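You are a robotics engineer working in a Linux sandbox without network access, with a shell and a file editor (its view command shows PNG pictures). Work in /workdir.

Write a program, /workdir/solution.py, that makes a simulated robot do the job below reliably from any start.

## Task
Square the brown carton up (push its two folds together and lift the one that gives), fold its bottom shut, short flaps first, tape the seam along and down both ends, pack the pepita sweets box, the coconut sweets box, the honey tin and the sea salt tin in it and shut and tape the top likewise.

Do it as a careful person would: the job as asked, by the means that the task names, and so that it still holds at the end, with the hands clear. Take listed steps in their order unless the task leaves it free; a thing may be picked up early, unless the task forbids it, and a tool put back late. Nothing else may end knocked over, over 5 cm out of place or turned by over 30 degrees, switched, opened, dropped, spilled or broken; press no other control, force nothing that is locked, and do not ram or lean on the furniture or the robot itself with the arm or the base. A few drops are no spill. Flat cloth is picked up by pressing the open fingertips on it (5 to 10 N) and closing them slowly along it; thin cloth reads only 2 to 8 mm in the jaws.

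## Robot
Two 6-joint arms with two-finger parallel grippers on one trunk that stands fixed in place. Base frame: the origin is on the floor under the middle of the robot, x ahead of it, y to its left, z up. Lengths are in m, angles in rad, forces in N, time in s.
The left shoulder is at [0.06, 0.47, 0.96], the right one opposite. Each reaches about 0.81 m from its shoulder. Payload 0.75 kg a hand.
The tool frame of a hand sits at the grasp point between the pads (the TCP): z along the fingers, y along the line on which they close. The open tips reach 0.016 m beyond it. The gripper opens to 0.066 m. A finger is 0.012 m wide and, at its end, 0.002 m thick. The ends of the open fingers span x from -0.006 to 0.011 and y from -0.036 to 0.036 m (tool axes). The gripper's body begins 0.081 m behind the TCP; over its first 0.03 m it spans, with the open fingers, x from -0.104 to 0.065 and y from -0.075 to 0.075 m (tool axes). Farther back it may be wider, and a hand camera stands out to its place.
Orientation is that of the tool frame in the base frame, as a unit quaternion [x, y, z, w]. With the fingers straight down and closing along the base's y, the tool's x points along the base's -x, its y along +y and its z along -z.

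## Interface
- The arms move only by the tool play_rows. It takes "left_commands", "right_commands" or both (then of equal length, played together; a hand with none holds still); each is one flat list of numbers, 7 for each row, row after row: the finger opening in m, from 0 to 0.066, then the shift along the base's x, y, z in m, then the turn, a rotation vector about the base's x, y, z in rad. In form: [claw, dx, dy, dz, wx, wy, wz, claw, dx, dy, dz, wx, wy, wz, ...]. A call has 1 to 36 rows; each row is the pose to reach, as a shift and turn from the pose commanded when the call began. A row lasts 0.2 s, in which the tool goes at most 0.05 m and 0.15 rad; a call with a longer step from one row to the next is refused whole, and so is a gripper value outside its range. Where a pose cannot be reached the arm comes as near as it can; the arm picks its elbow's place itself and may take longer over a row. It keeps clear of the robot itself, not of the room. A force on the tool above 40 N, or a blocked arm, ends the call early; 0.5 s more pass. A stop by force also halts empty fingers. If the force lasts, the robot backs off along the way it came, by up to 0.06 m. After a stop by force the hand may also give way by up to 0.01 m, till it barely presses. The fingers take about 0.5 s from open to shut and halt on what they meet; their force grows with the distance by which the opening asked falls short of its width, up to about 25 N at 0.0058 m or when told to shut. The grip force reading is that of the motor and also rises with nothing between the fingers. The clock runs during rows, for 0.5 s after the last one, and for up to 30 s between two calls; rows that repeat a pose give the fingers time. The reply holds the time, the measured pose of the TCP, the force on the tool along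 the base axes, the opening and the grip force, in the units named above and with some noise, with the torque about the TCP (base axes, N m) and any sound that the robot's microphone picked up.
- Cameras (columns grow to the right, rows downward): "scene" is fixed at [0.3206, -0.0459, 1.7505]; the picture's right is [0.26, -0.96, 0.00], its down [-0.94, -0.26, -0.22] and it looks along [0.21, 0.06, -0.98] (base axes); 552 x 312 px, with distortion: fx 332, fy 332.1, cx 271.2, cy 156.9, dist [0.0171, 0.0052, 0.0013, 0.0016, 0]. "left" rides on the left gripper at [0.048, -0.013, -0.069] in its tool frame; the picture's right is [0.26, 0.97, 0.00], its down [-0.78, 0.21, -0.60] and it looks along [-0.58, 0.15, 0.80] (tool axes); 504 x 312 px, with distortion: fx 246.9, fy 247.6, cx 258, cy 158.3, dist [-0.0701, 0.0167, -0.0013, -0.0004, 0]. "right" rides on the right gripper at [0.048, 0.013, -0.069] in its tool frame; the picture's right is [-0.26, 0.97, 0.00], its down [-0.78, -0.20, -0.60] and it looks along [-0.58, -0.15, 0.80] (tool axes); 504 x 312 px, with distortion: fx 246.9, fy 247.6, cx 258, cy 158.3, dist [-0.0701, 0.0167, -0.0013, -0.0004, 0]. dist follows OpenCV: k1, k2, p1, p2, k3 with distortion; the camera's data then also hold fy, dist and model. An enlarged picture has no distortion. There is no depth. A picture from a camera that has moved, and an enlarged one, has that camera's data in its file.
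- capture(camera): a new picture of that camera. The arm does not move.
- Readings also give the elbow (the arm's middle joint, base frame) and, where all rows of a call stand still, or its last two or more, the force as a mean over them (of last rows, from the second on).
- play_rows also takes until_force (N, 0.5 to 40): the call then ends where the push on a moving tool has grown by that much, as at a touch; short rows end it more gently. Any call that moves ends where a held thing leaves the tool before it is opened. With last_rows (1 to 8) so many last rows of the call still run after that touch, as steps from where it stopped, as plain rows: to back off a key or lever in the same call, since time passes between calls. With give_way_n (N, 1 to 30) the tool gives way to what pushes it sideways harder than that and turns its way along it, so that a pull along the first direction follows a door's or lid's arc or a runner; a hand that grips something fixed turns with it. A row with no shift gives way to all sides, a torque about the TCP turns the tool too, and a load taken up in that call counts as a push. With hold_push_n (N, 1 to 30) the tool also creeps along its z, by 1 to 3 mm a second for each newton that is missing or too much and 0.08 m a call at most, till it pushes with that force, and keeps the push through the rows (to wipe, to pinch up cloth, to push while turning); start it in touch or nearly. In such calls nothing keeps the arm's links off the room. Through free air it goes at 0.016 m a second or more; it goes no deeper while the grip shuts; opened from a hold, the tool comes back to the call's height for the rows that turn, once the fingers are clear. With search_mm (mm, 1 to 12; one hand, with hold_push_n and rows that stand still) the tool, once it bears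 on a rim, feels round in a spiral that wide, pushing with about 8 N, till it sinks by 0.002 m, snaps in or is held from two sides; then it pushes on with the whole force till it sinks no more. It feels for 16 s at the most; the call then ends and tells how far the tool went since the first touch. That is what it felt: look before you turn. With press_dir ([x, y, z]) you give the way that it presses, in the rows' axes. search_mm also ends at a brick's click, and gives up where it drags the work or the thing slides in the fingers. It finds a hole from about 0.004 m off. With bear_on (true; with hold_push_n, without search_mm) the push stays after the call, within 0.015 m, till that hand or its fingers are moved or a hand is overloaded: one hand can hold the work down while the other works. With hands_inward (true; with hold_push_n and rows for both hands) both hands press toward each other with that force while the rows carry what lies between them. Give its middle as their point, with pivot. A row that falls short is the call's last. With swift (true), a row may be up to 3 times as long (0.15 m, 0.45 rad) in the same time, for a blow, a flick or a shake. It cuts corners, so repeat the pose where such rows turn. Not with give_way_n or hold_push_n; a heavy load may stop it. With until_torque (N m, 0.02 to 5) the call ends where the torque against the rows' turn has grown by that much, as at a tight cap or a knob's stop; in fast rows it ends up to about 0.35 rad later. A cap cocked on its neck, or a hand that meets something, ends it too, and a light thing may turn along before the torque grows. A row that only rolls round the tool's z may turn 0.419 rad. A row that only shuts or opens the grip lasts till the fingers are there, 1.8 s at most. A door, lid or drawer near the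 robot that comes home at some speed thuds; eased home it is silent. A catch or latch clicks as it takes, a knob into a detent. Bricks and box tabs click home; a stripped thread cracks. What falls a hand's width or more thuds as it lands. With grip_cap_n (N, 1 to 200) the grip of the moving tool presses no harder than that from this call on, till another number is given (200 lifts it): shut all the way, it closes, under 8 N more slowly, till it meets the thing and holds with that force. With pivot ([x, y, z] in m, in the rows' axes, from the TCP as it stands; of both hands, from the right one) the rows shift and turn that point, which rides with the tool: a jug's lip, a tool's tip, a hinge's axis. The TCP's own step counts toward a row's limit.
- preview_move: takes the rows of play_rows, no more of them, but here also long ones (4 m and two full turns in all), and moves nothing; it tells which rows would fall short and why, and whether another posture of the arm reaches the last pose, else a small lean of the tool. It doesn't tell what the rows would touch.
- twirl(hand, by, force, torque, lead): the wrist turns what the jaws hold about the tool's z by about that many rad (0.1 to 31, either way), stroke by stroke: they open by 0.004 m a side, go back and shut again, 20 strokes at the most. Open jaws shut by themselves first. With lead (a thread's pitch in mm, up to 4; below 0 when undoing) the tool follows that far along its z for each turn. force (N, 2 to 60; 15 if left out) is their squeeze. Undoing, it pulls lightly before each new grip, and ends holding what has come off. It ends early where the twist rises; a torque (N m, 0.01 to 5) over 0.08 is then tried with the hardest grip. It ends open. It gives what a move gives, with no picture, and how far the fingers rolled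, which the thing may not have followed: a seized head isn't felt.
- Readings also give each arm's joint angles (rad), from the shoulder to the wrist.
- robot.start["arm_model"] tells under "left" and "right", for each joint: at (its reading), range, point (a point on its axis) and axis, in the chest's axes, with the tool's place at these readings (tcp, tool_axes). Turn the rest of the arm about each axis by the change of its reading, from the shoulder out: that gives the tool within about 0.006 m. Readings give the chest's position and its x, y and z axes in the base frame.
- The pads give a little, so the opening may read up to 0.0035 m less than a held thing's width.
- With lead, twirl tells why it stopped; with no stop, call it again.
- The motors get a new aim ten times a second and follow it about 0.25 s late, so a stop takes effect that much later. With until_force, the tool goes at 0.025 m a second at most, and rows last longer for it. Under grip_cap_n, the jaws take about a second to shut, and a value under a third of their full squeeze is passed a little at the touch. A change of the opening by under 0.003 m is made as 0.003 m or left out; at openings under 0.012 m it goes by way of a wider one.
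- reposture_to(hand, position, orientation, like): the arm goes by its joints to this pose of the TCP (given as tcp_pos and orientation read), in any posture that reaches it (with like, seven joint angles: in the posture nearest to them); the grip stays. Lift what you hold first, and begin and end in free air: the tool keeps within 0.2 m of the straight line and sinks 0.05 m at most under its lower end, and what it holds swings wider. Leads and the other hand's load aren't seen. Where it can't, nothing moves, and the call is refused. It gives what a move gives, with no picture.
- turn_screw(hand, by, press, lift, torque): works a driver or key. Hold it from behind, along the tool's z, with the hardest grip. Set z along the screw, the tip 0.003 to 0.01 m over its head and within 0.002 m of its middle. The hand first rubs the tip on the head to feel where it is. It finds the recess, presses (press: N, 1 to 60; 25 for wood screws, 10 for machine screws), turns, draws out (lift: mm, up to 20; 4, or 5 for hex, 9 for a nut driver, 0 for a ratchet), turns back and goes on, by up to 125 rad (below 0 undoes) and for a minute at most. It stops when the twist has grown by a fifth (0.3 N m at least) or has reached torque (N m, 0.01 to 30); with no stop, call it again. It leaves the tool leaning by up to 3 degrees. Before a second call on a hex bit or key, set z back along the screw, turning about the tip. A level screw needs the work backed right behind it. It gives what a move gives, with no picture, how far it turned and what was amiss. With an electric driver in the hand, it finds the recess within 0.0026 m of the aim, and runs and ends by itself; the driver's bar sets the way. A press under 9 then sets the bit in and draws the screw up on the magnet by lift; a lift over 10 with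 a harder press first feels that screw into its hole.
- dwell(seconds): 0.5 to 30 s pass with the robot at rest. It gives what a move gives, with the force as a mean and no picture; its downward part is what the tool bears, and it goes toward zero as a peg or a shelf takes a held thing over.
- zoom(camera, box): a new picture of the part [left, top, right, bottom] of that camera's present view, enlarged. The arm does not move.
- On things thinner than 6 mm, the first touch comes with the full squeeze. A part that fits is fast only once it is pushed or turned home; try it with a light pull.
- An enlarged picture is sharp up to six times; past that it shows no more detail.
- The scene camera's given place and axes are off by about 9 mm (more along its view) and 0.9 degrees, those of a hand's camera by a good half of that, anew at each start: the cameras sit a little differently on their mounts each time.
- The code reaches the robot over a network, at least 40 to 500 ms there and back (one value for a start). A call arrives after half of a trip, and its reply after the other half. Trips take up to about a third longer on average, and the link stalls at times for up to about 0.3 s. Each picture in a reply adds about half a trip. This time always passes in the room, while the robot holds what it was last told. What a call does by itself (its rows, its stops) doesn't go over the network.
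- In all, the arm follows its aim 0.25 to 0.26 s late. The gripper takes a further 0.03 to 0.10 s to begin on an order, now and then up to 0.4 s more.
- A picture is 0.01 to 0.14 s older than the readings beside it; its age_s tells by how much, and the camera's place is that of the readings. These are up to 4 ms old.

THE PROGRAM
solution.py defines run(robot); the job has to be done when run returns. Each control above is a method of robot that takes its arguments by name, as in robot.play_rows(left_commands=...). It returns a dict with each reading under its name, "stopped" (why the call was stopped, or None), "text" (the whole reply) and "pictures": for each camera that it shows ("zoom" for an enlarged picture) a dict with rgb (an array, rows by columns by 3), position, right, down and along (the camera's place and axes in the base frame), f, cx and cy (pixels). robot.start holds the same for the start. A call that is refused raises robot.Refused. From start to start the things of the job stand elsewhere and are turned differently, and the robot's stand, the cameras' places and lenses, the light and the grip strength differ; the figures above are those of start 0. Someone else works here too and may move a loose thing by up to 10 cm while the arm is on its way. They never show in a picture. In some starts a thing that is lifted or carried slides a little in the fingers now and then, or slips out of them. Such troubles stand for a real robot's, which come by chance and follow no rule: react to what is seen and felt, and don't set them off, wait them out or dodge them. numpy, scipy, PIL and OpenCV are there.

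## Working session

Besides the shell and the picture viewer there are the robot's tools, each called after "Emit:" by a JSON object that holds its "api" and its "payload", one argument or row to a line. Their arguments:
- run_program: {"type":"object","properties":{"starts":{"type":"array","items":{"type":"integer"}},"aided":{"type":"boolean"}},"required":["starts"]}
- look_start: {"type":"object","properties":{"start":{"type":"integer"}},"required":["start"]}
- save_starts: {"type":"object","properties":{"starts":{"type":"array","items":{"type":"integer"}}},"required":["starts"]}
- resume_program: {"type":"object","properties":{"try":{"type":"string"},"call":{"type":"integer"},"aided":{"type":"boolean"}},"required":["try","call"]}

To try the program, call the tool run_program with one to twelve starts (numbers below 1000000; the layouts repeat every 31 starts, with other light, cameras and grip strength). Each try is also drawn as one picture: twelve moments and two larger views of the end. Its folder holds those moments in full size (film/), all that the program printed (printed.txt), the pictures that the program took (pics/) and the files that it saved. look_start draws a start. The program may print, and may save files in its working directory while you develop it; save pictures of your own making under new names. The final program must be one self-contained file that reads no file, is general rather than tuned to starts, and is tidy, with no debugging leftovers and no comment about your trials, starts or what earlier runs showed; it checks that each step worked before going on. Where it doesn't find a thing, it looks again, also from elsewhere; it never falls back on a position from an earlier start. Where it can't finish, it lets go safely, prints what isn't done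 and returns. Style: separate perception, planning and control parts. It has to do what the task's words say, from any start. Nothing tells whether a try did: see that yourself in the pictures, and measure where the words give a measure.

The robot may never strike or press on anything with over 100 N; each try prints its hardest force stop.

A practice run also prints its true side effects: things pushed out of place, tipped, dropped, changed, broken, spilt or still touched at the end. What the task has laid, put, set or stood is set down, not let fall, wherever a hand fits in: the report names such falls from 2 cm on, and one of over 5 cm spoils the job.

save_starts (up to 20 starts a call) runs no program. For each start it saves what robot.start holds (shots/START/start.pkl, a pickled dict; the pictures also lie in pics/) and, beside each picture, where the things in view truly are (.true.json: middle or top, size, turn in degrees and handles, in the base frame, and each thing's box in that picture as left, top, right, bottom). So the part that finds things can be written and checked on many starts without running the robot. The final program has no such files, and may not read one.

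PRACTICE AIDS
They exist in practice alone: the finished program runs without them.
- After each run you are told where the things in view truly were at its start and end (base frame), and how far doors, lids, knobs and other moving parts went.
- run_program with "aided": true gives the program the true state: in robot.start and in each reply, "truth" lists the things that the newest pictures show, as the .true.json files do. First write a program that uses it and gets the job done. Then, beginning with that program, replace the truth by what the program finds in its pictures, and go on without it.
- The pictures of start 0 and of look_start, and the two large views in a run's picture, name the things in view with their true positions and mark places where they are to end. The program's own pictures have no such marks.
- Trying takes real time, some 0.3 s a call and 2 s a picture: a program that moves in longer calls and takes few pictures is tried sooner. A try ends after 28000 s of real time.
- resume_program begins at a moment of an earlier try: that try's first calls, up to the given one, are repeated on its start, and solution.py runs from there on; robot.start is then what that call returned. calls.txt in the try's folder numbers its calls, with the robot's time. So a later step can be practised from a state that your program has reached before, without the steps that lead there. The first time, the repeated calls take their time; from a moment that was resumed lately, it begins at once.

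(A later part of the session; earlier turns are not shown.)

```bash
cd /workdir && cat part/7_job.py
```

```text
# ======================================================================================================
# The job
# ======================================================================================================

TRIES = 5


class Job:
    def __init__(self, robot):
        self.rig = Rig(robot)
        self.planner = Planner(self.rig.arms)
        self.lookout = Lookout(self.rig, self.planner)
        self.left, self.right = self.rig.arms.values()
        self.plans = Plans(self.planner, NOMINAL_TABLE_Z, 0.0)
        self.carton = self.gun_home = None
        self.setbacks = 0

    def attempt(self, step, *arguments):
        """Do a step. After a setback the hands withdraw, and the step begins again from what is seen then."""
        for self.setbacks in range(TRIES):
            try:
                step(*arguments)
                return True
            except Setback as setback:
                print(f'Setback: {setback}')
                self.withdraw()
        return False

    def withdraw(self):
        for side, arm in self.rig.arms.items():
            with contextlib.suppress(Setback):
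                if arm.width > arm.opening + 0.0005:
                    self.rig.grip(side, min(arm.width + 0.02, OPEN))
                arm.hold_nothing()
                self.rig.move(side, self.plans.retreat(side, arm.goal, arm.opening), 0.06)
            with contextlib.suppress(Setback):
                self.lookout.go(side, RESTING)

    def approach(self, side, path, opening, touching=('carton',)):
        """Bring a hand to the start of a path, in a posture from which it can follow all of it."""
        ease, q = self.planner.rated(side, path, opening, touching)
        if ease < -0.3:
            raise Setback(f'the {side} hand has no room or reach')
        self.rig.arms[side].opening = opening
        self.lookout.go(side, q)

    def grasp(self, side, name, path, opening, width, force=200, clear=0.06):
        """Close a hand on a thing of about this width at the start of the path along which it is to go."""
        self.approach(side, joined(backed(path[0], clear), path), opening, [name, 'carton'])
        self.rig.move(side, backed(path[0], 0.8 * clear))
        self.rig.settle(side)
        self.lookout.confirm(name, [side])
        self.rig.move(side, path[0], 0.06)
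        self.rig.settle(side)
        if name in GOODS:
            self.lookout.confirm(name, [side])
        self.rig.grip(side, 0, force)
        if abs(self.rig.arms[side].width + 0.002 - width) > 0.005:
            raise Setback(f'the {side} hand has missed the {name}')

    def let_go(self, side, opening, clear=0.06):
        self.rig.grip(side, opening)
        self.rig.move(side, backed(self.rig.arms[side].goal, clear))

    def squeeze(self, paths, force, speed=0.05):
        """Lead both hands along their paths while they push toward each other. Gives their distance."""
        toward = unit(place_of(joined(paths['right'])[-1] - joined(paths['left'])[-1]))
        self.rig.follow(paths, speed, {'left': force * toward, 'right': -force * toward})
        return length(place_of(self.left.pose - self.right.pose))

    def look_around(self):
        self.lookout.survey()
        self.plans = Plans(self.planner, self.lookout.table_z, self.lookout.table_front)
        self.gun_home = self.lookout.poses['tape gun']

    def find_carton(self, *how, **changes):
        """Look for the opened carton, which is expected to have changed as given."""
        self.carton = self.carton._replace(**changes)
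        self.lookout.note('carton', self.carton.shape, self.carton.pose)
        self.carton = self.lookout.find_carton(self.carton, *how)

    def find_gun(self):
        return self.lookout.find('tape gun', TAPE_GUN, ['right'], range(-50, 51, 10), 0.17)

    def slide_gun(self, gun, spot):
        path = slid(gun, spot) @ ON_HANDLE
        self.grasp('right', 'tape gun', path, 0.05, 0.024)
        self.rig.move('right', path)
        self.let_go('right', 0.05)
        self.lookout.note('tape gun', TAPE_GUN, spot)

    def make_room(self):
        gun = self.find_gun()
        self.slide_gun(gun, self.plans.gun_aside(gun))

    def feel_table(self, poses):
        """How much higher than expected each hand, with its closed tips, finds the table under its pose."""
        level = self.lookout.table_z + 0.0012
        down = {side: raised(pose, level - 0.002 - pose[2, 3]) for side, pose in poses.items()}
        self.rig.follow(down, 0.05)
        self.rig.follow(down, pushes=dict.fromkeys(poses, -5 * Z))
        return {side: self.rig.arms[side].pose[2, 3] - level for side in poses}

    def square_up(self):
        flat = self.lookout.find('carton', FLAT_CARTON, SIDES, range(-45, 46, 6), 0.2)
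        drag = self.plans.dragging_flat(flat)
        if drag is not None:
            self.approach('right', hovering(drag), OPEN)
            self.rig.move('right', drag[0], 0.06)
            self.rig.move('right', drag[0], push=-6 * Z)
            self.rig.move('right', drag, 0.06, -6 * Z)
            self.rig.move('right', raised(drag[-1], 0.05))
            self.lookout.note('carton', FLAT_CARTON, drag[-1] @ inverse(drag[0]) @ flat)
            flat = self.lookout.find('carton', FLAT_CARTON, SIDES, range(-45, 46, 6), 0.2)
        bed, holds = self.plans.squaring(flat, self.plans.work_pose(ON_FLAPS))
        for side in SIDES:
            self.approach(side, squaring(side, holds[side], flat, bed), 0)
        self.lookout.confirm('carton', [])
        mark('folds')
        lifts = self.feel_table({side: flat @ in_fold(side, holds[side][0], gap=0.014) for side in SIDES})
        lifts['right'] += (0, -0.0015, 0.0015)[self.setbacks % 3]

        def folds(wall, gap=0.0):
            return {side: raised(flat @ in_fold(side, holds[side][0], wall, gap=gap), lifts[side]) for side in SIDES}

        for gap in (0.009, 0.005):
            self.rig.follow(folds(2, gap), 0.03)
            self.rig.settle(*SIDES, tolerance=0.0007)
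        misses = dict.fromkeys(SIDES, 0.0)
        for _ in range(3):
            self.rig.follow({side: raised(path, -misses[side]) for side, path in folds(2, (0.005, -0.001)).items()}, 0.02)
            errors = {side: self.rig.arms[side].pose[2, 3] - pose[2, 3] for side, pose in folds(2).items()}
            print('seat', [round(float(e * 1e3), 1) for e in errors.values()], end=' ')
            if max(map(abs, errors.values())) < 0.0008:
                break
            misses = {side: misses[side] + 0.8 * errors[side] for side in SIDES}
        span = self.squeeze({side: raised(path, -misses[side]) for side, path in folds([2, 2, 2, 2.5]).items()}, 12)
        self.squeeze(folds(15), 12, 0.025)
        gain = span - self.squeeze(folds(30), 8)
        state('30 %.4f %.4f' % (span, gain))
        if not 0.004 < gain < 0.022:
            self.squeeze(folds([15, 3]), 8)
            self.squeeze(folds(2, 0.01), 0)
            raise Setback('the fold has not given')
        self.squeeze(folds([40, 50]), 4)
        self.squeeze(folds([60, 70, LIFTED]), 4)
        paths = {side: overbending(side, holds[side], flat, bed) for side in SIDES}
        for i, force in enumerate((4, 4, 4, 2, 1, 0, 0)):
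            self.squeeze({side: raised(paths[side][i], lifts[side]) for side in SIDES}, force, 0.07)
            if i == 2:
                self.rig.wait(12)
        self.rig.follow({side: backed(arm.goal, 0.04) for side, arm in self.rig.arms.items()})
        self.carton = Carton(bed @ LYING)

    def stand_up(self):
        self.find_carton()
        standing = self.plans.work_pose(ON_FLAPS)
        path = self.plans.stand_up(self.carton, standing)
        self.grasp('right', 'carton', path, 0.04, CARD, clear=0.045)
        self.rig.move('right', path, 0.08)
        state('up')
        self.let_go('right', 0.03, 0.045)
        self.carton = Carton(standing)

    def begin(self, name):
        """Bring the hand that does a stroke over its start. Gives the rest of its path."""
        side, opening = STROKES[name][:2]
        path = self.carton.pose @ self.plans.stroke(name, self.carton.pose)
        self.approach(side, path, opening)
        self.rig.settle(side)
        return path[1:]

    def bear_down(self, side, path, pushes):
        """Lead a hand that pushes on a flap through its poses, harder where it lags behind."""
        for pose, push in zip(path, pushes):
            for effort in (1, 1.35):
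                self.rig.move(side, pose, 0.05, effort * (push if np.ndim(push) else -push * Z))
                lag = self.rig.arms[side].pose[2, 3] - pose[2, 3]
                if lag < 0.007:
                    break
            if lag > 0.016:
                raise Setback('a flap has jammed')

    def fold_long(self, flap, path):
        borne = np.array(RIGHT_FOLD)[:, :1] > self.carton.upper[flap] - 15 * (self.carton.upper[flap] < 15)
        self.bear_down(SIDES[flap == RIGHT], path, borne * LONG_PUSHES @ (self.carton.pose @ HINGES[flap])[:3, :3].T)
        self.note_flaps({flap: 90})

    def note_flaps(self, angles):
        self.carton = self.carton._replace(upper=tuple(angles.get(*item) for item in enumerate(self.carton.upper)))
        self.lookout.note('carton', self.carton.shape, self.carton.pose)

    def fold_short(self, flap, name):
        side, path = STROKES[name].side, self.begin(name)
        self.lookout.confirm('carton', [])
        self.bear_down(side, path, SHORT_PUSHES)
        self.rig.move(side, easing_off(path))
        self.note_flaps({flap: 48})
        self.find_carton(SIDES, 0.05)
        compare('creased'); mark('creased')
        if self.carton.upper[flap] < 30:
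            raise Setback(f'could not {name}')

    def nip_near_flap(self, deeper):
        """Bend the near flap so far into the carton that it springs back no farther than to shut."""
        path = raised(self.begin('nip the near flap'), -deeper)
        self.lookout.confirm('carton', ['right'])
        self.rig.move('right', path[:3], 0.06)
        self.bear_down('right', path[3:5], (4, 4))
        self.rig.settle('right', tolerance=0.002)
        self.rig.move('right', path[4], push=-2 * Z)
        self.rig.grip('right', 0.017)
        self.rig.wait(6)
        state('nipped %.4f' % self.right.width)
        self.rig.grip('right', ASTRIDE)
        self.rig.move('right', raised(path[4], 0.1))
        self.note_flaps({NEAR: 90})
        self.find_carton(SIDES, 0.05)
        compare('nipped'); mark('nipped')

    def fold_short_flaps(self, height):
        for flap, name in ((FAR, 'fold the far flap'), (NEAR, 'fold the near flap')):
            if self.carton.upper[flap] < 30:
                self.keep_in_reach(height)
                self.fold_short(flap, name)
        for deeper in (0, 0.004, 0.008, 0.012):
            if self.carton.upper[NEAR] < 85:
                self.keep_in_reach(height)
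                self.nip_near_flap(deeper)
        if self.carton.upper[NEAR] < 84:
            raise Setback('the near flap does not stay down')
        self.keep_in_reach(height)

    def hold_far_flap(self):
        back, far = self.begin('back the carton'), self.begin('hold the far flap')
        self.lookout.confirm('carton', ['right'])
        self.rig.move('left', back, 0.05)
        self.bear_down('right', far, (0, 0, 1, 3, 4.5))
        self.rig.settle('right', tolerance=0.002)
        self.rig.move('left', backed(back[-1], 0.03))
        self.note_flaps({FAR: 95})

    def fold_long_flaps(self):
        """Fold the left flap onto the far one while that is held down, then the right flap, which then holds both."""
        far_is_free = self.carton.upper[RIGHT] < 25
        if far_is_free:
            self.hold_far_flap()
        left = self.begin('fold the left flap')
        if self.carton.upper[LEFT] < 33:
            self.fold_long(LEFT, left)
            self.rig.move('left', left[len(LEFT_FOLD):-5], 0.07)
        self.bear_down('left', left[-5:], (0, 0, 2, 4, 7))
        self.note_flaps({FAR: 90, LEFT: 90})
        state('locked')
        if far_is_free:
            self.rig.move('right', backed(self.right.goal, 0.11))
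        self.fold_long(RIGHT, self.begin('fold the right flap'))
        self.rig.follow({'left': raised(left[-1], 0.025), 'right': self.right.goal}, 0.04, {'right': -13 * Z})

    def hold_flaps(self):
        self.bear_down('left', self.begin('hold the flaps'), [4])
        self.rig.follow({'left': self.left.goal, 'right': self.right.goal}, pushes={'left': -14 * Z})
        self.rig.move('right', self.plans.retreat('right', self.right.goal, 0) if self.right.opening else
                      raised(self.right.goal, 0.06))
        state('held')
        self.find_carton(['right'], 0.03)

    def tape_seam(self):
        """Take up the tape gun, lay a strip and put the gun down, the last also after a setback."""
        pose, gun = self.carton.pose, self.find_gun()
        spot = self.plans.hoisting_spot(gun, pose)
        sliding, rising = slid(gun, spot) @ ON_HANDLE, hoisting(spot) @ ON_HANDLE
        there, back = carrying_gun(spot, pose)
        self.grasp('right', 'tape gun', joined(sliding, rising, there, pose @ taping(), back), 0.05, 0.024)
        taper = Taper(self.rig, self.planner, pose)
        self.lookout.forget('tape gun')
        self.rig.move('right', sliding)
        self.bear_gun(0.4, rising[:-1])
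        self.bear_gun(1, joined(rising[-1], there))
        mark('hoisted')
        try:
            self.lay_tape(taper)
        except Slip:
            raise
        except Setback:
            taper.unbroken = False
            self.bear_gun(1, raised(self.right.goal, max(back[0, 2, 3] - self.right.goal[2, 3], 0.01)))
        self.rig.move('left', raised(self.left.goal, 0.06))
        self.bear_gun(1, joined(back, rising[-1]))
        self.bear_gun(0.4, rising[-2:0:-1])
        self.bear_gun(0, rising[0])
        self.rig.move('right', sliding[::-1])
        self.let_go('right', 0.05)
        self.lookout.note('tape gun', TAPE_GUN, gun)
        self.find_carton()
        if not (self.lookout.sees_tape(self.carton) and taper.unbroken):
            raise Setback('the tape has gaps')

    def lay_tape(self, taper):
        taper.line_up(TAPE_STROKE['beside'])
        taper.line_up(TAPE_STROKE['to the far wall'])
        taper.roll(TAPE_STROKE['up'], -X, 5.2)
        taper.line_up(TAPE_STROKE['to the top'])
        taper.roll(TAPE_STROKE['over'], -Z, 8.5)
        self.rig.move('left', raised(self.left.goal, 0.04))
        self.rig.move('left', self.begin('hold the carton'), 0.05)
        taper.roll(TAPE_STROKE['along'], -Z, 8.5)
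        taper.line_up(TAPE_STROKE['to the near wall'])
        taper.roll(TAPE_STROKE['down'], X, 5.2)
        taper.cut()

    def put_gun_back(self):
        for _ in range(3):
            gun = self.find_gun()
            if length(place_of(gun - self.gun_home)) < 0.015 and abs(yaw_of(gun @ inverse(self.gun_home))) < 8:
                return
            self.slide_gun(gun, self.gun_home)
        raise Setback('the tape gun is not in its place')

    def bear_gun(self, share, path):
        """Move the right hand while it bears this share of the tape gun's weight."""
        self.right.load, self.right.carried = [(6, share * GUN_MASS, GUN_BALANCE)], CARRIED_GUN if share else ()
        self.right.contact = place_of(inverse(ON_HANDLE) @ ROLLER) * bool(share)
        self.rig.move('right', path, 0.08)

    def turn_over(self):
        end, paths = self.plans.turning(self.carton.pose)
        for side, opening in zip(SIDES, (0, OPEN)):
            self.approach(side, joined(*paths[side]), opening)
        self.rig.follow({side: paths[side][0][1] for side in SIDES})
        self.rig.settle(*SIDES)
        self.lookout.confirm('carton', [])
        self.rig.follow({side: paths[side][0][2] for side in SIDES}, 0.04)
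        self.squeeze({side: paths[side][0][[2, 2]] for side in SIDES}, 7)
        state('squeezed')
        self.squeeze({side: paths[side][1][:8] for side in SIDES}, 7, 0.07)
        state('turned')
        self.squeeze({side: paths[side][1][8] for side in SIDES}, 7, 0.04)
        self.rig.follow({side: paths[side][1][9] for side in SIDES}, 0.05)
        self.rig.follow({side: paths[side][1][10] for side in SIDES})
        self.carton = Carton(end, lower=(90,) * 4)

    def move_carton(self, end):
        path = self.plans.shifting(self.carton, end)
        self.grasp('right', 'carton', path, 0.04, CARD)
        self.rig.move('right', path, 0.07)
        self.rig.settle('right')
        self.let_go('right', 0.03)
        self.find_carton(pose=end)
        compare('moved'); mark('moved')

    def move_for_packing(self):
        self.find_carton()
        self.move_carton(self.plans.packing_pose())

    def keep_in_reach(self, height):
        """Bring the carton to the best place for the work, unless it stands nearly as well."""
        ease = self.plans.work_ease(self.carton.pose)
        if ease < 0.3:
            best = self.plans.work_pose(height)
            if ease < 0.3 * self.plans.work_ease(best):
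                self.move_carton(best)

    def seal(self, height):
        self.find_carton()
        if max(self.carton.upper[LEFT::2]) < 25:
            self.fold_short_flaps(height)
        if min(self.carton.upper[LEFT::2]) < 76:
            self.fold_long_flaps()
        self.hold_flaps()
        mark('shut')
        self.tape_seam()

    @contextlib.contextmanager
    def carrying(self, side, name, path):
        """Take one of the goods at the path's start. After a setback it is set down there again."""
        self.grasp(side, name, path, OPEN, np.ptp(GOODS[name].corners[:, 1]), 9 if name.endswith('box') else 16)
        arm = self.rig.arms[side]
        try:
            yield
        except Setback:
            if arm.width > 0.02:
                self.rig.move(side, joined(raised(arm.goal, path[1, 2, 3] - arm.goal[2, 3]), path[1::-1]), 0.06)
            raise

    def rake_in(self, name, pose):
        end, path = self.plans.raking(name, pose)
        self.approach('left', path, 0.045, [name])
        self.lookout.confirm(name, ['left'])
        self.rig.move('left', path[1:], 0.05)
        self.lookout.note_good(name, end)

    def hand_over(self, name, pose):
        self.lookout.go('right', RESTING)
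        if not self.plans.grips(name, pose):
            self.rake_in(name, pose)
            pose = self.lookout.find_good(name, ['left'])
        path = self.plans.handing_over(name, pose, self.carton.pose)
        with self.carrying('left', name, path):
            self.rig.move('left', path[:-1], 0.08)
            self.rig.move('left', path[-1], 0.05, -2 * Z)
        self.let_go('left', OPEN)
        self.lookout.note_good(name, path[-1] @ inverse(path[0]) @ pose)

    def put_in(self, name):
        self.lookout.go('left', RESTING)
        path = self.plans.pack(name, self.lookout.find_good(name, ['right']), self.carton.pose)
        with self.carrying('right', name, path):
            self.rig.move('right', path[:3], 0.08)
            self.rig.settle('right')
            self.lookout.confirm('carton', [])
            mark('over')
            self.bear_down('right', path[3:], (0, 0, 0, 0))
            self.rig.settle('right', tolerance=0.002)
        state('low %.4f' % self.right.width); goods(name)
        self.rig.grip('right', self.right.width + 0.01)
        self.rig.move('right', joined(raised(path[-1], 0.03), path[4:1:-1]))

    def pack(self, name):
        if self.setbacks:
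            self.find_carton()
        with contextlib.suppress(Unseen):      # what is not on the table any more may be in the carton
            pose = self.lookout.find_good(name, ['left'])
            if self.plans.within_reach(name, pose, self.carton.pose) < 0.4:
                self.hand_over(name, pose)
            self.put_in(name)
        self.find_carton(['right'], 0.03)
        self.lookout.find_packed(name)
        goods(name); mark(name)

    def steps(self):
        yield 'find the things', self.look_around
        yield 'make room', self.make_room
        yield 'square the carton up', self.square_up
        yield 'stand it up', self.stand_up
        yield 'shut and tape its bottom', self.seal, ON_FLAPS
        yield 'turn it over', self.turn_over
        yield 'move it to be packed', self.move_for_packing
        for name in SLOTS:
            yield f'pack the {name}', self.pack, name
        yield 'shut and tape its top', self.seal, ON_BOTTOM
        yield 'put the tape gun back', self.put_gun_back

    def run(self, first=0):
        steps = list(self.steps())[first:]
        while steps and self.attempt(*steps[0][1:]):
            mark(steps[0][0]); compare(steps[0][0][:12])
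            del steps[0]
        self.withdraw()
        print('Not done: ' + '; '.join(step[0] for step in steps) if steps else 'The carton is packed and taped shut.')


def run(robot):
    Job(robot).run()
```

```bash
cd /workdir && cat part/4z_plans.py && cat part/3_planning.py
```

```text
HULL = np.array(list(itertools.product(np.linspace(-0.105, 0.105, 7), np.linspace(-0.075, 0.075, 5),
                                       (-ON_FLAPS, -ON_BOTTOM, 0.03, ON_FLAPS))))


def by_nearness(poses, start):
    """Upright poses, ordered by how little they are shifted and turned from the start."""
    return sorted(poses, key=lambda pose: length(place_of(pose - start)[:2])
                  + 0.002 * abs(wrapped(yaw_of(pose) - yaw_of(start))))


def grid(xs, ys, z, yaws):
    return [upright(x, y, z, yaw) for x, y, yaw in itertools.product(xs, ys, yaws)]


class Plans:
    """Chooses, among the ways to do a piece of work, one that suits this room."""

    def __init__(self, planner, table_z, table_front):
        self.planner, self.table_z, self.table_front = planner, table_z, table_front

    def ease(self, side, path, opening=0.0, touching=('carton',), carried=()):
        return self.planner.rated(side, path, opening, touching, carried)[0]

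    def room(self, poses, overhang=0.0):
        """The ease with which the carton fits on the table in these poses."""
        points = moved(poses, HULL)
        low = points[..., 2] < self.table_z + 0.02
        return min(self.planner.distances(points, ('table', 'carton')).min() / 0.025,
                   (points[low][:, 0].min(initial=9) - self.table_front + overhang + 0.015) / 0.02)

    def retreat(self, side, pose, opening):
        """The pose to which a hand best goes straight to get clear of whatever it is at."""
        def gain(end):
            path = np.linspace(pose, end, 8)
            q = self.planner.arms[side].kinematics.postures(path)[0]
            gaps = self.planner.clearance(side, q, opening, other_arm=True) if (q[1:, 2] > JOINT_LOW[2]).all() else -1
            return np.minimum(gaps, 0.03).mean() - 0.02 * length(place_of(end - pose))

        return max((raised(backed(pose, back), up) for back in (0, 0.03, 0.07) for up in (0, 0.03, 0.07, 0.15)), key=gain)

    def stroke_ease(self, stroke, path):
        return self.ease(stroke.side, path, stroke.opening, ('carton', 'tape gun')[:1 + bool(stroke.carried)],
                         stroke.carried)

    def stroke(self, name, pose):
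        return easiest(STROKES[name].paths, lambda path: self.stroke_ease(STROKES[name], pose @ path), name)

    def work_ease(self, pose):
        """The ease of shutting and taping the carton in this pose, and of turning it over if it stands on its flaps."""
        on_flaps = pose[2, 3] - self.table_z > 0.1
        strokes = (STROKES if on_flaps else SEALING).values()
        return least(itertools.chain([self.room(pose, 0 if on_flaps else 0.02)], (
            most(self.stroke_ease(stroke, pose @ path) for path in stroke.paths) for stroke in strokes)))

    def work_pose(self, height):
        poses = grid(np.arange(0.38, 0.58, 0.015), np.arange(-0.22, -0.03, 0.02), self.table_z + height,
                     range(-24, 13, 6))
        return easiest(by_nearness(poses, upright(0.44, -0.1, 0, -4)), self.work_ease, 'work on the carton')

    def stand_up_paths(self, lying, standing, twists=(0,)):
        """The right hand's paths to stand the carton up. A twisted pinch first turns the carton as it lies."""
        for twist in twists:
            edge = place_of(lying.pose @ pinch(lying, NEAR, 0, 0.012, 0, 0))
            poses = standing_up(at(edge) @ about_z(twist) @ at(-edge) @ lying.pose, standing)
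            if self.room(poses[1:], 0.05) > 0.2:
                for roll, (lean, along) in itertools.product((0, 180), PINCH_LEANS):
                    yield poses @ pinch(lying, NEAR, along, 0.022, lean, roll)

    def stand_up(self, lying, standing):
        return easiest(self.stand_up_paths(lying, standing, (0, -8, -15, 8)), lambda path: 1.5 * self.pinch_ease(path),
                       'stand the carton up')

    def pinch_ease(self, path):
        return self.ease('right', joined(backed(path[0], 0.045), path), 0.04)

    def fold_ease(self, side, path):
        return min(self.ease(side, path) / 0.45, 1)

    def dragging_flat(self, flat):
        """The right hand's path to bring the flat carton where both hands get at its folds, or None if they do."""
        def ease(pose):
            corners = moved(pose @ FLAT_CARTON[0][1], FLAT_CARTON[0][0].edges[:, 0])
            return least(itertools.chain(
                [(moved(pose, [(0, -0.17, 0)])[0, 0] - self.table_front - 0.07) / 0.01,
                 1 if pose is flat else self.planner.distances(corners, ('table', 'carton')).min() / 0.02],
                (most(self.fold_ease(side, opening_up(side, hold, pose)) for hold in FOLD_HOLDS) for side in SIDES)))

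        steps = np.arange(-0.12, 0.121, 0.02)
        pose = easiest([flat] + by_nearness(np.array(grid(steps, steps, 0, [0])) @ flat, flat), ease, 'open the carton')
        if pose is not flat:
            return easiest([slid(flat, pose) @ pressing_flat(lean) for lean in (0, 10, 20)],
                           lambda path: self.ease('right', hovering(path), OPEN), 'move the flat carton')
        return None

    def squaring(self, flat, standing):
        """Where to slide the opened carton so that it can be stood up, and each hand's hold in its fold."""
        holds = {side: [(hold, later) for hold in FOLD_HOLDS if self.fold_ease(side, opening_up(side, hold, flat)) > 0.2
                        for later in (hold, (52, 18, hold[2]), (54, 30, hold[2]))] for side in SIDES}

        def eases(bed):
            yield self.room(standing_up(bed @ LYING, standing), 0.04)
            yield 2 * most(map(self.pinch_ease, self.stand_up_paths(Carton(bed @ LYING), standing)))
            for side in SIDES:
                yield most(self.fold_ease(side, squaring(side, hold, flat, bed)) for hold in holds[side])

        beds = grid(np.arange(0.4, 0.57, 0.02), np.arange(-0.24, -0.05, 0.03), self.table_z, (-24, -12, 0, 12))
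        bed = easiest([flat] + by_nearness(np.array(beds) @ shift(y=0.1), flat), lambda bed: least(eases(bed)),
                      'square the carton up')
        return bed, {side: easiest(holds[side], lambda hold: self.fold_ease(side, squaring(side, hold, flat, bed)),
                                   'hold the folds') for side in SIDES}

    def shifting(self, carton, end):
        """The right hand's path as it slides the standing carton by one of its flaps."""
        return easiest([slid(carton.pose, end) @ pinch(carton, flap, 0, 0.04 - 0.0006 * abs(lean), lean, roll)
                        for lean in (0, 18, -18, 30, -30) for flap in (RIGHT, NEAR) for roll in (0, 180)],
                       self.pinch_ease, 'shift the carton')

    def gun_room(self, poses):
        points = moved(poses, np.vstack([moved(pose, solid.corners) for solid, pose in TAPE_GUN]))
        return min(self.planner.distances(points, ('table', 'tape gun')).min() / 0.03,
                   (poses[..., 0, 3].min() - self.table_front - 0.03) / 0.02)

    def gun_aside(self, gun):
        """A place for the tape gun that leaves more room for the work."""
        return easiest([spun(gun, dx, dy, 0) for dy in (-0.11, -0.08, -0.05) for dx in (0, -0.04, 0.04)], lambda spot: min(
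            self.gun_room(spot), self.ease('right', slid(gun, spot) @ ON_HANDLE, 0.05, ['tape gun'])), 'move the tape gun')

    def hoisting_spot(self, gun, carton_pose):
        """Where to slide the tape gun so that it can be hoisted and carried through the whole stroke."""
        def eases(spot):
            there, back = carrying_gun(spot, carton_pose)
            yield self.gun_room(slid(gun, spot, 4)[1:])
            yield self.ease('right', joined(slid(gun, spot), hoisting(spot)) @ ON_HANDLE, 0.03, ['tape gun'])
            yield 2 * self.ease('right', there, 0.03, ['tape gun'], CARRIED_GUN)
            yield 2 * self.ease('right', back, 0.03, ['tape gun'], CARRIED_GUN)
            yield 4 * self.ease('right', joined(hoisting(spot) @ ON_HANDLE, there, carton_pose @ taping(), back),
                                0.03, ['tape gun', 'carton'])

        spots = grid(np.arange(0.34, 0.59, 0.04), np.arange(-0.68, -0.35, 0.04), gun[2, 3], (-30, -15, 0, 15))
        return easiest([gun] + by_nearness(spots, gun), lambda spot: least(eases(spot)), 'take up the tape gun')

    def turning(self, start):
        """Where the carton is set down once it is turned over, and each hand's path in two parts."""
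        def paths(name, end):
            side = STROKES[name].side
            return [(start @ path, turning_over(side, path, start, end, sense))
                    for path in STROKES[name].paths for sense in (1, -1)[:1 + (side == 'right')]]

        def ease(name, parts):
            return self.stroke_ease(STROKES[name], joined(*parts))

        names, steps = ('bear the carton', 'turn the carton'), np.arange(-0.06, 0.061, 0.02)
        below = raised(start, ON_BOTTOM - ON_FLAPS)
        end = easiest(by_nearness(np.array(grid(steps, steps, 0, [0])) @ below, below), lambda end: least(itertools.chain(
            [self.room(end, 0.01)], (1.5 * most(ease(name, parts) for parts in paths(name, end)) for name in names))),
            'turn the carton over')
        return end, {STROKES[name].side: easiest(paths(name, end), lambda parts: ease(name, parts), name) for name in names}

    def packing_pose(self):
        """A place for the open carton, so far to the right that the goods can be handed over beside it."""
        poses = grid(np.arange(0.42, 0.57, 0.02), np.arange(-0.34, -0.21, 0.02), self.table_z + ON_BOTTOM, (6, 15))
        return easiest(by_nearness(poses, upright(0.47, -0.3, 0, 12)), lambda pose: least(itertools.chain(
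            [self.room(pose)], (self.ease('right', pose @ slot.path, OPEN) for slot in SLOTS.values()))), 'pack the carton')

    def packing_ease(self, name, path):
        return min(self.ease('right', joined(backed(path[0], 0.06), path), OPEN, [*GOODS, 'carton']),
                   self.ease('right', joined(backed(path[0], 0.06), path[:2]), OPEN, [name]))

    def packings(self, name, pose, carton_pose):
        return [packing(name, same, carton_pose) for same in alike(name, pose)]

    def within_reach(self, name, pose, carton_pose):
        """The ease with which the right hand packs one of the goods from this pose."""
        return most(self.packing_ease(name, path) for path in self.packings(name, pose, carton_pose))

    def pack(self, name, pose, carton_pose):
        return easiest(self.packings(name, pose, carton_pose), lambda path: self.packing_ease(name, path), f'pack the {name}')

    def handing_ease(self, name, path):
        return self.ease('left', joined(backed(path[0], 0.06), path, backed(path[-1], 0.06)), OPEN, [name])

    def grips(self, name, pose):
        """The ways for the left hand to take one of the goods: each a pose that looks the same, and a hold."""
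        return [(same, hold) for hold in holds_on(name) for same in alike(name, pose)
                if self.handing_ease(name, hovering([same @ hold], 0.065)[::-1]) > 0.3]

    def raking(self, name, pose):
        """Where a box is drawn to from beyond the left hand's reach, and that hand's path."""
        outward = place_of(pose - self.planner.arms['left'].kinematics.mount)
        pose = max(alike(name, pose), key=lambda same: same[:3, 1] @ outward)
        return pose @ shift(y=-RAKED), easiest([pose @ raking(name, pitch) for pitch in (60, 54, 48)],
                                               lambda path: self.ease('left', path, 0.045, [name]), f'get at the {name}')

    def handing_over(self, name, pose, carton_pose):
        """The left hand's path as it sets one of the goods down where the right hand gets at it."""
        def paths(spot):
            outline = moved(spot, GOODS[name].edges[:, 0])
            if (self.planner.distances(outline, ('table', name)).min() > 0.012
                    and self.within_reach(name, spot, carton_pose) > 0.5):
                ends = [spot] if name.endswith('box') else []
                for (same, hold), turn in itertools.product(grips, (0, 180) if ends else (0, 20, -20)):
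                    end = (spot if ends else at(place_of(spot - same)) @ same) @ about_z(turn)
                    yield lifted_across(same, end) @ hold

        grips = self.grips(name, pose)
        spots = grid(np.arange(max(0.33, self.table_front + 0.05), 0.56, 0.03), np.arange(-0.12, 0.08, 0.02), self.table_z,
                     (-20, 0, 20, 40) if name.endswith('box') else [0])
        return easiest((path for spot in by_nearness(spots, upright(0.38, -0.02, 0, 5)) for path in paths(spot)),
                       lambda path: 1.5 * self.handing_ease(name, path), f'hand the {name} over')


# ======================================================================================================
# Planning: reach, clearance and ways through free air
# ======================================================================================================

class Setback(Exception):
    """Something did not go as planned."""


class Unseen(Setback):
    """A thing is not found."""


SIDES = ('left', 'right')
STRAIGHT_WRIST = 0.22      # nearer than this to straight, the wrist cannot follow rows
EASY = 0.8
RESTING = vec(0.1, -0.5, 1.9, 0, 1.4, 0)
ROBOT_STAND = {'platform': ((-0.4, -0.72, 0.79), (0.18, 0.72, 0.833)), 'mast': ((-0.4, -0.2, 0.8), (0.0, 0.2, 2.0))}


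class Planner:
    """Knows what stands in the room, as boxes, and finds what the arms can do among it."""

    def __init__(self, arms):
        self.arms = arms
        self.boxes = {}
        self.random = np.random.default_rng(0)
        for name, corners in ROBOT_STAND.items():
            self.put(name, corners)

    def put(self, name, corners, pose=np.eye(4)):
        low, high = np.min(corners, 0), np.max(corners, 0)
        self.boxes[name] = [(inverse(pose @ at((low + high) / 2)), (high - low) / 2)]

    def put_shape(self, name, shape):
        self.boxes[name] = [(inverse(pose @ at(solid.corners.mean(0))), np.ptp(solid.corners, axis=0) / 2)
                            for solid, pose in shape]

    def forget(self, name):
        self.boxes.pop(name, None)

    def distances(self, points, ignored=()):
        """How far each point is from the nearest thing."""
        nearest = np.full(points.shape[:-1], np.inf)
        for name in self.boxes.keys() - set(ignored):
            for into, half in self.boxes[name]:
                beyond = np.abs(points @ into[:3, :3].T + into[:3, 3]) - half
                nearest = np.minimum(nearest, length(np.maximum(beyond, 0)) + np.minimum(beyond.max(-1), 0))
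        return nearest

    def gaps(self, side, q, opening, touching=(), other_arm=False, carried=()):
        """For each posture, how far each of the arm's balls is from the room, from the arm and from the other arm."""
        arm = self.arms[side]
        centres, radii = arm.kinematics.balls(q, opening, carried or arm.carried)
        gaps = self.distances(centres, touching) + 0.02 * bool(touching) * (radii <= 0.01)
        foot = length(centres[..., 9:, :] - place_of(arm.kinematics.mount) + 0.1 * Z) - 0.1
        upper_arm = (length(centres[..., 9:, None, :] - centres[..., None, :4, :]) - radii[:4]).min(-1)
        gaps[..., 9:] = np.min([gaps[..., 9:], foot, upper_arm], 0)
        if other_arm:
            others, other_radii = self.arms[SIDES[side == 'left']].balls()
            gaps = np.minimum(gaps, (length(centres[..., None, :] - others) - other_radii).min(-1) - 0.01)
        return gaps - radii

    def clearance(self, *arguments, **options):
        return self.gaps(*arguments, **options).min(-1)

    def rated(self, side, path, opening, touching=(), carried=()):
        """The ease of a hand's path, up to 1 and below 0 if it cannot be done, and the posture to begin in."""
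        path = np.reshape(path, (-1, 4, 4))
        arm, options = self.arms[side], [(-9.0, -9.0, None)]
        for q in arm.kinematics.postures(filled_in([np.concatenate([path[:1], path])], 0.02, 6)[0]):
            if np.isfinite(q).all():
                slack = min((q - JOINT_LOW).min() - 0.03, (JOINT_HIGH - q).min() - 0.03,
                            2 * (np.abs(q[:, 4]).min() - STRAIGHT_WRIST), 1 - np.abs(np.diff(q, axis=0)).max())
                ease = min(slack / 0.25, 1)
                if ease > -1:
                    ease = min(ease, self.clearance(side, q, opening, touching, carried=carried).min() / 0.02)
                options.append((ease - 0.02 * np.abs(q[0] - arm.q).max(), ease, q[0]))
        return max(options, key=lambda option: option[0])[1:]

    def route(self, side, goal):
        """Postures that lead through free air from the arm's present one to the goal."""
        arm = self.arms[side]
        ends = np.array([arm.goal_q, goal])
        end_gaps = self.gaps(side, ends, arm.opening, other_arm=True)

        def free(q, margin):
            near_ends = (end_gaps - 0.003 + 0.03 * length(q[:, None] - ends)[..., None]).min(1)
            return (self.gaps(side, q, arm.opening, other_arm=True) > np.minimum(margin, near_ends)).all(1)

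        for count, margin in ((0, 0.028), (150, 0.028), (400, 0.022), (700, 0.012), (700, 0.003)):
            nodes = ends[0] + self.random.uniform(-0.2, 1.2, (count, 1)).clip(0, 1) * (ends[1] - ends[0])
            nodes += self.random.normal(size=(count, 6)) * self.random.uniform(0.05, 0.7, (count, 1))
            usable = ((nodes > JOINT_LOW + 0.1) & (nodes < JOINT_HIGH - 0.1)).all(1) & (np.abs(nodes[:, 4]) > 0.35)
            nodes = np.vstack([ends, nodes[usable & free(nodes, margin + 0.01)]])
            costs = length((nodes[:, None] - nodes) * [1, 1, 1, 0.5, 0.5, 0.3]) + 0.05
            checked = set()
            for _ in range(600):
                after = dijkstra(costs, indices=1, return_predecessors=True)[1]
                if after[0] < 0:
                    break
                way = [0]
                while way[-1] != 1:
                    way.append(after[way[-1]])
                for i, j in set(zip(way, way[1:])) - checked:
                    checked.add((i, j))
                    if not free(np.linspace(nodes[i], nodes[j], 2 + int(costs[i, j] / 0.03)), margin).all():
                        costs[i, j] = costs[j, i] = 0
                if costs[way[:-1], way[1:]].all():
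                    return nodes[way]
        raise Setback(f'no free way for the {side} arm')

    def viewpoints(self, side, target, near, far, count=20000):
        """Free postures in which the hand's camera has the target in sight, and the camera's places."""
        low, high = vec(-0.6, -0.9, 0.7, -2.2, 0.45, -2.6), vec(1.3, 0.8, 2.5, 2.2, 1.9, 2.6)
        q = self.random.uniform(low, high, (count, 6))
        hands = self.arms[side].kinematics.hand(q)
        eyes = moved(hands, [(0.046, 0, -0.085)])[:, 0]
        gaze = hands[:, :3, :3] @ unit(vec(-0.36, -0.08 * self.arms[side].kinematics.mirror, 0.93))
        distance = length(target - eyes)
        good = ((unit(target - eyes) * gaze).sum(1) > 0.96) & (distance > near) & (distance < far)
        good[good] = self.clearance(side, q[good], OPEN, other_arm=True) > 0.04
        return q[good], eyes[good]

    def tour(self, side, targets, stops):
        """So many viewpoints for each target, as different as can be in every joint, in a short order."""
        chosen = [self.arms[side].q]
        for q in [self.viewpoints(side, target, 0.3, 0.62, 60000)[0] for target in targets] * stops:
            chosen.append(q[length((q[:, None] - chosen) / q.std(0)).min(1).argmax()])
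        ordered = [chosen.pop(0)]
        while chosen:
            ordered.append(chosen.pop(length(np.array(chosen) - ordered[-1]).argmin()))
        return ordered[1:]


def least(eases):
    """The least of the eases, which are not worked out further than to the first that cannot be done."""
    lowest = 1.0
    for ease in eases:
        lowest = min(lowest, ease)
        if lowest <= 0:
            break
    return lowest


def most(eases):
    """The greatest of the eases, which are not worked out further than to the first easy one."""
    greatest = -9.0
    for ease in eases:
        greatest = max(greatest, ease)
        if greatest > EASY:
            break
    return greatest


def easiest(options, ease, what):
    """The first of the options that is easy, or else the easiest that can be done."""
    best, best_ease = None, 0.0
    for option in options:
        own = ease(option)
        if own > EASY:
            return option
        if own > best_ease * 1.1:
            best, best_ease = option, own
    if not best_ease:
        raise Setback(f'no room or reach to {what}')
    return best
```

```bash
cd /workdir && cat part/4_strokes.py
```

```text
# ======================================================================================================
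# Planning: the hands' paths for each piece of work
# ======================================================================================================

def raised(pose, height):
    return shift(z=height) @ pose


def backed(pose, distance):
    return pose @ shift(z=-distance)


def joined(*paths):
    return np.concatenate([np.reshape(path, (-1, 4, 4)) for path in paths])


def hovering(path, height=0.05):
    return joined(raised(path[0], height), path)


def slid(start, end, count=13):
    """Poses from one to another that is shifted and turned about the upright."""
    part = np.linspace(0, 1, count)
    return at(part[:, None] * place_of(end - start)) @ spun(start, 0, 0, part * yaw_of(end @ inverse(start)))


def in_fold(side, hold, wall=0.0, tilt=0.0, gap=0.0):
    """A hand's closed tips in its fold, with the right wall lifted by `wall` and the lowest one by `tilt`."""
    (pitch, lean, along), (wall, tilt, gap) = hold, np.broadcast_arrays(np.radians(wall), np.radians(tilt), gap)
    if side == 'left':
        return shift(along, gap, CARD + 0.205 * np.sin(tilt)) @ aimed(-90, pitch, -90) @ about_y(-lean)
    tips = shift(along, -0.2 * np.cos(tilt) - 0.14 * np.cos(wall) - gap, CARD + 0.005 * np.sin(tilt) + 0.14 * np.sin(wall))
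    return tips @ aimed(90, pitch, 90) @ about_y(-lean)


# Steeper or more leaning hands would meet the fold's upper lip before their tips are in its groove.
FOLD_HOLDS = [(pitch, lean, along) for pitch, lean in ((50, 0), (48, 12), (48, -12), (54, 0), (47, 24), (52, 12))
              for along in (-0.02, -0.038)]
LIFTED = 78                # so far the right wall is lifted, which leaves room for the left hand
OVERBENT = 137             # so far the creases are bent for them to spring back to square


def opening_up(side, hold, flat):
    return hovering(flat @ in_fold(side, hold, (2, 2, 45, LIFTED), gap=(0.014, 0, 0, 0)), 0.03)


def overbending(side, holds, flat, bed):
    """A hand's path as the opened carton is brought to the bed, bent past square there and let go."""
    return joined(flat @ in_fold(side, holds[0], LIFTED, 25),
                  bed @ in_fold(side, holds[1], (LIFTED, LIFTED, LIFTED, 82, 87, 87),
                                (35, OVERBENT - LIFTED, 35, 18, 6, 6), (0, 0, 0, 0, 0, 0.012)))


def squaring(side, holds, flat, bed):
    return joined(opening_up(side, holds[0], flat), overbending(side, holds, flat, bed))


def pressing_flat(lean):
    return shift(-0.02, -0.15, 2.8 * CARD) @ aimed(0, 90 - lean)


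# From the flat carton's frame to that of the squared one, which lies with its bottom toward the robot.
LYING = shift(0, -0.1, HALF_WIDE + CARD / 2) @ about_y(-90) @ about_z(90)
ON_FLAPS, ON_BOTTOM = HALF_HIGH + FLAP, HALF_HIGH + CARD


def pinch(carton, flap, along, depth, lean, roll):
    """A hand that has a flap between its fingers, in the carton's frame."""
    hinge = at(moved(carton.shear, [place_of(HINGES[flap])])[0]) @ about_z(90 * flap - carton.skew * (1 - flap % 2))
    return hinge @ about_y(-carton.upper[flap]) @ shift(0, along, FLAP - depth) @ aimed(90, 90 - lean, roll)


PINCH_LEANS = (-20, 0.005), (-30, 0), (-40, -0.005), (-48, -0.015)


def standing_up(lying, standing):
    """The carton's poses as it is tipped up over its far edge while it is brought round to where it is to stand."""
    part = np.linspace(0, 1, 19)
    tip = 90 * np.minimum(part * 1.3, 1)
    yaw = wrapped(yaw_of(standing) - yaw_of(lying))
    middle = place_of(lying) + part[:, None] * place_of(standing - lying)
    middle[:, 2] = (standing[2, 3] + ON_FLAPS * (np.sin(np.radians(tip)) - 1)
                    + (HALF_WIDE + CARD / 2) * np.cos(np.radians(tip)))
    return at(middle) @ about_z(yaw * part ** 2) @ at(-place_of(lying)) @ lying @ about_x(tip)


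def on_flap(flap, angle, radius, along=0.0):
    """The point on a flap's outer face, as a pose with the carton's axes."""
    return at(place_of(HINGES[flap] @ about_y(-np.asarray(angle)) @ shift(0.003, along, radius)))


def against_flap(pose, flap, angle):
    return -(pose @ HINGES[flap] @ about_y(-angle))[:3, 0]


FINGER_TAPER = 0.445       # how fast a finger thickens from its tip

# A push on an upright flap's face would shove the light carton away, so the closed fingers' sloping side bears down
# on its edge. Each row: the flap's angle, where on it they bear, how far their tips jut beyond that, and their pitch.
ONTO_EDGE = (0, 0.082, 0.02, 4), (0, FLAP, 0.02, 4)
NEAR_FOLD, LEFT_FOLD, RIGHT_FOLD = (
    ONTO_EDGE + tuple((angle, FLAP, beyond, pitch) for angle, pitch in ((28, 12), (42, 20), *last))
    for beyond, *last in ((0.016, (58, 23), (73, 26), (86, 31)), (0.019, (58, 26), (72, 33), (84, 40)),
                          (0.019, (58, 23), (75, 26), (89, 27))))
FAR_FOLD = ((0, 0.082, 0.02, 40), (0, FLAP, 0.02, 40), (28, FLAP, 0.02, 33), (42, FLAP, 0.02, 35),
            (58, FLAP, 0.018, 44), (75, 0.054, 0, 54), (90, 0.052, 0, 64))
SHORT_PUSHES = np.outer((0, 4, 9, 7, 5, 5, 6), -Z)
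LONG_PUSHES = np.outer((0, 5, 11, 9, 8, 7, 8), -Z) + np.outer((0, 0, 2, 2, 1.5, 1, 0), -X)      # in the hinge's axes


def folding(flap, rows, along, yaw, roll):
    angle, radius, beyond, pitch = np.transpose(rows)
    return hovering(on_flap(flap, angle, radius, along) @ aimed(yaw, pitch) @ shift(-FINGER_TAPER * beyond, 0, beyond)
                    @ about_z(roll), 0.03)


def easing_off(path):
    """The way back from a fold, on which the flap rises without the tips catching on its edge."""
    return raised(path[:-5:-1], vec(0.003, 0.01, 0.02, 0.035))


ASTRIDE = 0.055            # the opening of a hand that stands astride a wall or a flap


def nipping(lean, side):
    """The right hand comes down astride the near wall, where it can nip the near flap against that wall.

    It leans toward the robot, and a little to one side so that its camera clears the long flaps.
    """
    hand = about_y(-lean) @ aimed(90, 90 + 8 * side, 90 + 90 * side)
    inner_tips = shift(vec(0.022, 0.04, 0.047, 0.046, 0.039) - HALF_LONG, -0.022 * side,
                       vec(0.06, 0.045, 0.028, 0.003, -0.022) + HALF_HIGH - CARD)
    return hovering(inner_tips @ hand @ shift(y=-side * ASTRIDE / 2), 0.03)


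PRESSING = vec(24, 42, 58, 75, 90)       # the angles through which a flap that has sprung back is pressed down again


def backing(yaw):
    """The left hand's closed tips stand at the near wall, so that the carton cannot slide toward the robot."""
    return shift(-HALF_LONG - vec(0.025, 0.003), -0.022, 0.03) @ aimed(yaw, 28, -90)


def holding_far_short(pitch):
    """The right hand stands astride the right flap, and its inner finger brings the far flap down."""
    tip = on_flap(FAR, PRESSING + 4, 0.052, -0.028)
    return hovering(tip @ aimed(0, pitch - (90 - PRESSING) / 5) @ shift(y=-ASTRIDE / 2), 0.035)


def folding_left_long(yaw):
    """The left hand creases the left flap, lets it rise and presses it down again with its tips short of the seam."""
    crease = folding(LEFT, LEFT_FOLD, 0.04, yaw, -90)
    return joined(crease, easing_off(crease), on_flap(LEFT, PRESSING, 0.053, 0.04) @ aimed(yaw, 35, -90))


def across_seam(yaw):
    """The left hand's closed fingers lie on both long flaps."""
    return hovering([shift(-0.058, -0.015, HALF_HIGH + 0.003) @ aimed(yaw, 28, -90)], 0.02)


def beside_seam(yaw):
    return hovering([shift(-0.02, 0.046, HALF_HIGH + 0.003) @ aimed(yaw, 30, -90)], 0.02)


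# The hand on the tape gun's handle, in the gun's frame. The deeper the grip, the more twist it bears.
ON_HANDLE = IN_FINGERS @ shift(z=-0.027) @ aimed(0, 90)
GUN_MASS, GUN_BALANCE = 0.5, moved(inverse(ON_HANDLE), [(0.02, -0.005, 0)])[0]
CARRIED_GUN = tuple((*moved(inverse(ON_HANDLE), [(x, y, 0)])[0], radius) for x, y, radius in (
    (0.038, 0.0095, 0.054), (0.135, -0.04, 0.024), (0.1, -0.03, 0.03), (-0.1, -0.018, 0.017), (-0.14, -0.018, 0.017)))


def hoisting(gun):
    """The lying tape gun's poses as it is rolled upright on its roller's end, so that it cannot droop."""
    roll = np.r_[0:85:7, 90]
    turns = about_x(roll) @ about_z(-np.interp(roll, (0, 40, 90), (0, 45, 70)))
    foot = ROLLER @ shift(z=-GUN_HALF_THICK)
    lift = ROLLER_RADIUS * length(turns[:, :2, 2]) + 0.04 * (roll == 90)
    return gun @ foot @ shift(z=lift) @ turns @ inverse(foot)


def roller_at(x, z, pitch, y=0.0):
    """The tape gun's pose in the carton's frame, its roller at x along the seam and z over the shut face."""
    return shift(x, y, z + HALF_HIGH + 0.003) @ about_y(pitch) @ about_x(90) @ inverse(ROLLER)


# The legs of the tape gun's stroke, with the roller's places as for roller_at.
TAPE_STROKE = {'beside': [(0.06, 0.035, 72)],
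               'to the far wall': [(0.13, 0.03, 56), (0.131, -0.02, 68), (0.126, -0.054, 80), (0.121, -0.054, 80)],
               'up': [(0.113, -0.054, 81), (0.113, -0.034, 76), (0.113, -0.014, 68)],
               'to the top': [(0.124, -0.012, 66), (0.122, 0.028, 50), (0.08, 0.028, 44), (0.08, 0.02, 44)],
               'over': [(x, 0.012, 44) for x in (0.08, 0.048, 0.015)],
               'along': [(x, 0.012, 42) for x in (0.015, -0.02, -0.055, -0.088)],
               'to the near wall': [(-0.094, 0.017, 42), (-0.128, 0.015, 36), (-0.128, -0.007, 34), (-0.121, -0.007, 34)],
               'down': [(-0.113, -0.007, 34), (-0.113, -0.03, 34)],
               'cut': [(-0.113, -0.044, 34), (-0.114, -0.046, 50), (-0.118, -0.046, 61)],
               'off': [(-0.142, -0.046, 58), (-0.142, 0.06, 55)]}


def taping():
    return roller_at(*np.transpose(sum(TAPE_STROKE.values(), []))) @ ON_HANDLE


def carrying_gun(spot, carton_pose):
    """The hand's way from over the spot where the tape gun is hoisted to the stroke's start, and back from its end."""
    over = raised(hoisting(spot)[-1], 0.02)
    beside = carton_pose @ shift(y=-0.15)
    return (joined(over, beside @ roller_at(0.03, 0.035, 75)) @ ON_HANDLE,
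            joined(beside @ roller_at(-0.04, 0.05, 62), over) @ ON_HANDLE)


BALANCE = -0.011           # the height of the half shut carton's centre of mass


def pivoting(yaw, pitch):
    """The left hand's closed tips, which come to the left wall for the carton to turn on."""
    return hovering(shift(0, HALF_WIDE + vec(0.025, 0.002), BALANCE) @ aimed(yaw, pitch))


def driving(pitch):
    """The right hand's open tips, which come to the right wall to turn the carton."""
    return hovering(shift(0, -HALF_WIDE - vec(0.025, 0.002), BALANCE) @ aimed(90, pitch, 180))


def turning_over(side, path, start, end, sense):
    """A hand's way on from the end of its path at the wall: up, half a turn, down and off again."""
    hand = shift(z=-BALANCE) @ path[-1]
    first, last = start @ shift(z=BALANCE), end @ shift(z=-BALANCE - 0.002)
    frames = joined([raised(first, 0.06)] * 7, raised(last, 0.035), last, last, raised(last, 0.05))
    hands = np.array([hand] * len(frames))
    if side == 'right':
        hands[:7] = at(place_of(hand)) @ aimed(90, 0, 180 + sense * np.linspace(0, 180, 7))
        hands[7:] = hand @ about_z(180)
    hands[-2:, 1, 3] = path[0][1, 3]
    return frames @ hands


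class Stroke(NamedTuple):
    """A piece of work for one hand, with the paths in the carton's frame that would do it, the best first."""

    side: str
    opening: float
    paths: list
    carried: tuple = ()


SEALING = {
    'tape the seam': Stroke('right', 0.023, [taping()], CARRIED_GUN),
    'fold the far flap': Stroke('right', 0, [folding(FAR, FAR_FOLD, (yaw - 5) / 700, yaw, 90) for yaw in (5, 15)]),
    'fold the near flap': Stroke('left', 0, [folding(NEAR, NEAR_FOLD, 0.008, yaw, -90) for yaw in (-10, -18, -26)]),
    'nip the near flap': Stroke('right', ASTRIDE, [nipping(lean, side) for lean in (4, 12) for side in (1, -1)]),
    'back the carton': Stroke('left', 0, [backing(yaw) for yaw in (-20, -35, -45)]),
    'hold the far flap': Stroke('right', ASTRIDE, [holding_far_short(pitch) for pitch in (78, 72)]),
    'fold the left flap': Stroke('left', 0, [folding_left_long(yaw) for yaw in (-90, -75, -62, -52)]),
    'fold the right flap': Stroke('right', 0, [folding(RIGHT, RIGHT_FOLD, 0.03, yaw, 90) for yaw in (90, 75)]),
    'hold the flaps': Stroke('left', 0, [across_seam(yaw) for yaw in (-72, -62, -52)]),
    'hold the carton': Stroke('left', 0, [beside_seam(yaw) for yaw in (-85, -70, -55)]),
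}
STROKES = {
    **SEALING,
    'bear the carton': Stroke('left', 0, [pivoting(yaw, pitch) for pitch in (14, 22, 30) for yaw in (-90, -75, -60)]),
    'turn the carton': Stroke('right', OPEN, [driving(pitch) for pitch in (12, 20, 28)]),
}


class Slot(NamedTuple):
    """How the right hand holds one of the goods, in that thing's frame, and where in the carton it lets go."""

    hold: np.ndarray
    end: np.ndarray
    shove: float = 0.0     # so far it comes along the floor at the last, which closes up what is there

    @property
    def path(self):
        lowest = shift(-self.shove, 0, -ON_BOTTOM) @ self.end
        inward = np.outer((-0.45, -0.4, -0.08, 0), place_of(lowest))
        return joined(shift(*inward.T[:2], (0.17, 0.13, 0.08, 0)) @ lowest, shift(self.shove) @ lowest)


# The hand is wider than the carton. So it holds the goods by their tops, and leans over the middle to clear the flaps.
# The low box goes to the near end, where the flap is bent far in.
SLOTS = {
    'honey tin': Slot(shift(z=0.031) @ aimed(0, 64), upright(0.053, -0.036, 0.053, 21) @ about_y(-15) @ aimed(-90, 58)),
    'sea salt tin': Slot(shift(z=0.031) @ aimed(0, 67), upright(0.052, 0.031, 0.052, -26) @ about_y(-15) @ aimed(90, 57)),
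    'coconut sweets box': Slot(shift(0.012, 0, 0.029) @ aimed(0, 67), shift(0.014, 0.034, 0.047) @ aimed(90, 67), 0.014),
    'pepita sweets box': Slot(shift(0.022, 0, 0.019) @ aimed(0, 74), upright(-0.043, 0.038, 0.048, 4) @ about_y(15) @ aimed(90, 59)),
}


def holds_on(name):
    """The ways for a hand to hold one of the goods firmly, in that thing's frame."""
    middle = raised(at(GOODS[name].corners.mean(0)), 0.002)
    return [middle @ aimed(0, pitch, roll) for roll in (0, 180) for pitch in (75, 60, 48)]


def alike(name, pose):
    """The poses in which one of the goods looks the same."""
    return pose @ about_z(np.arange(0, 360, 20 if name.endswith('tin') else 180))


RAKED = 0.095


def raking(name, pitch):
    """The open fingers reach behind a box that is too far off to be grasped, and draw it along. In the box's frame."""
    _, half_width, height = GOODS[name].corners.max(0)
    return shift(0, half_width + 0.025 - vec(-0.012, -0.012, RAKED, RAKED - 0.012),
                 height + vec(0.035, -0.016, -0.016, 0.035)) @ aimed(90, pitch)


def lifted_across(start, end, height=0.065):
    return joined(start, raised(slid(start, end, 7), height), end)


def packing(name, pose, carton_pose):
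    """The right hand's path from one of the goods into the carton."""
    start, down = pose @ SLOTS[name].hold, carton_pose @ SLOTS[name].path
    return joined(start, raised(start, down[0, 2, 3] - start[2, 3]), down)
```

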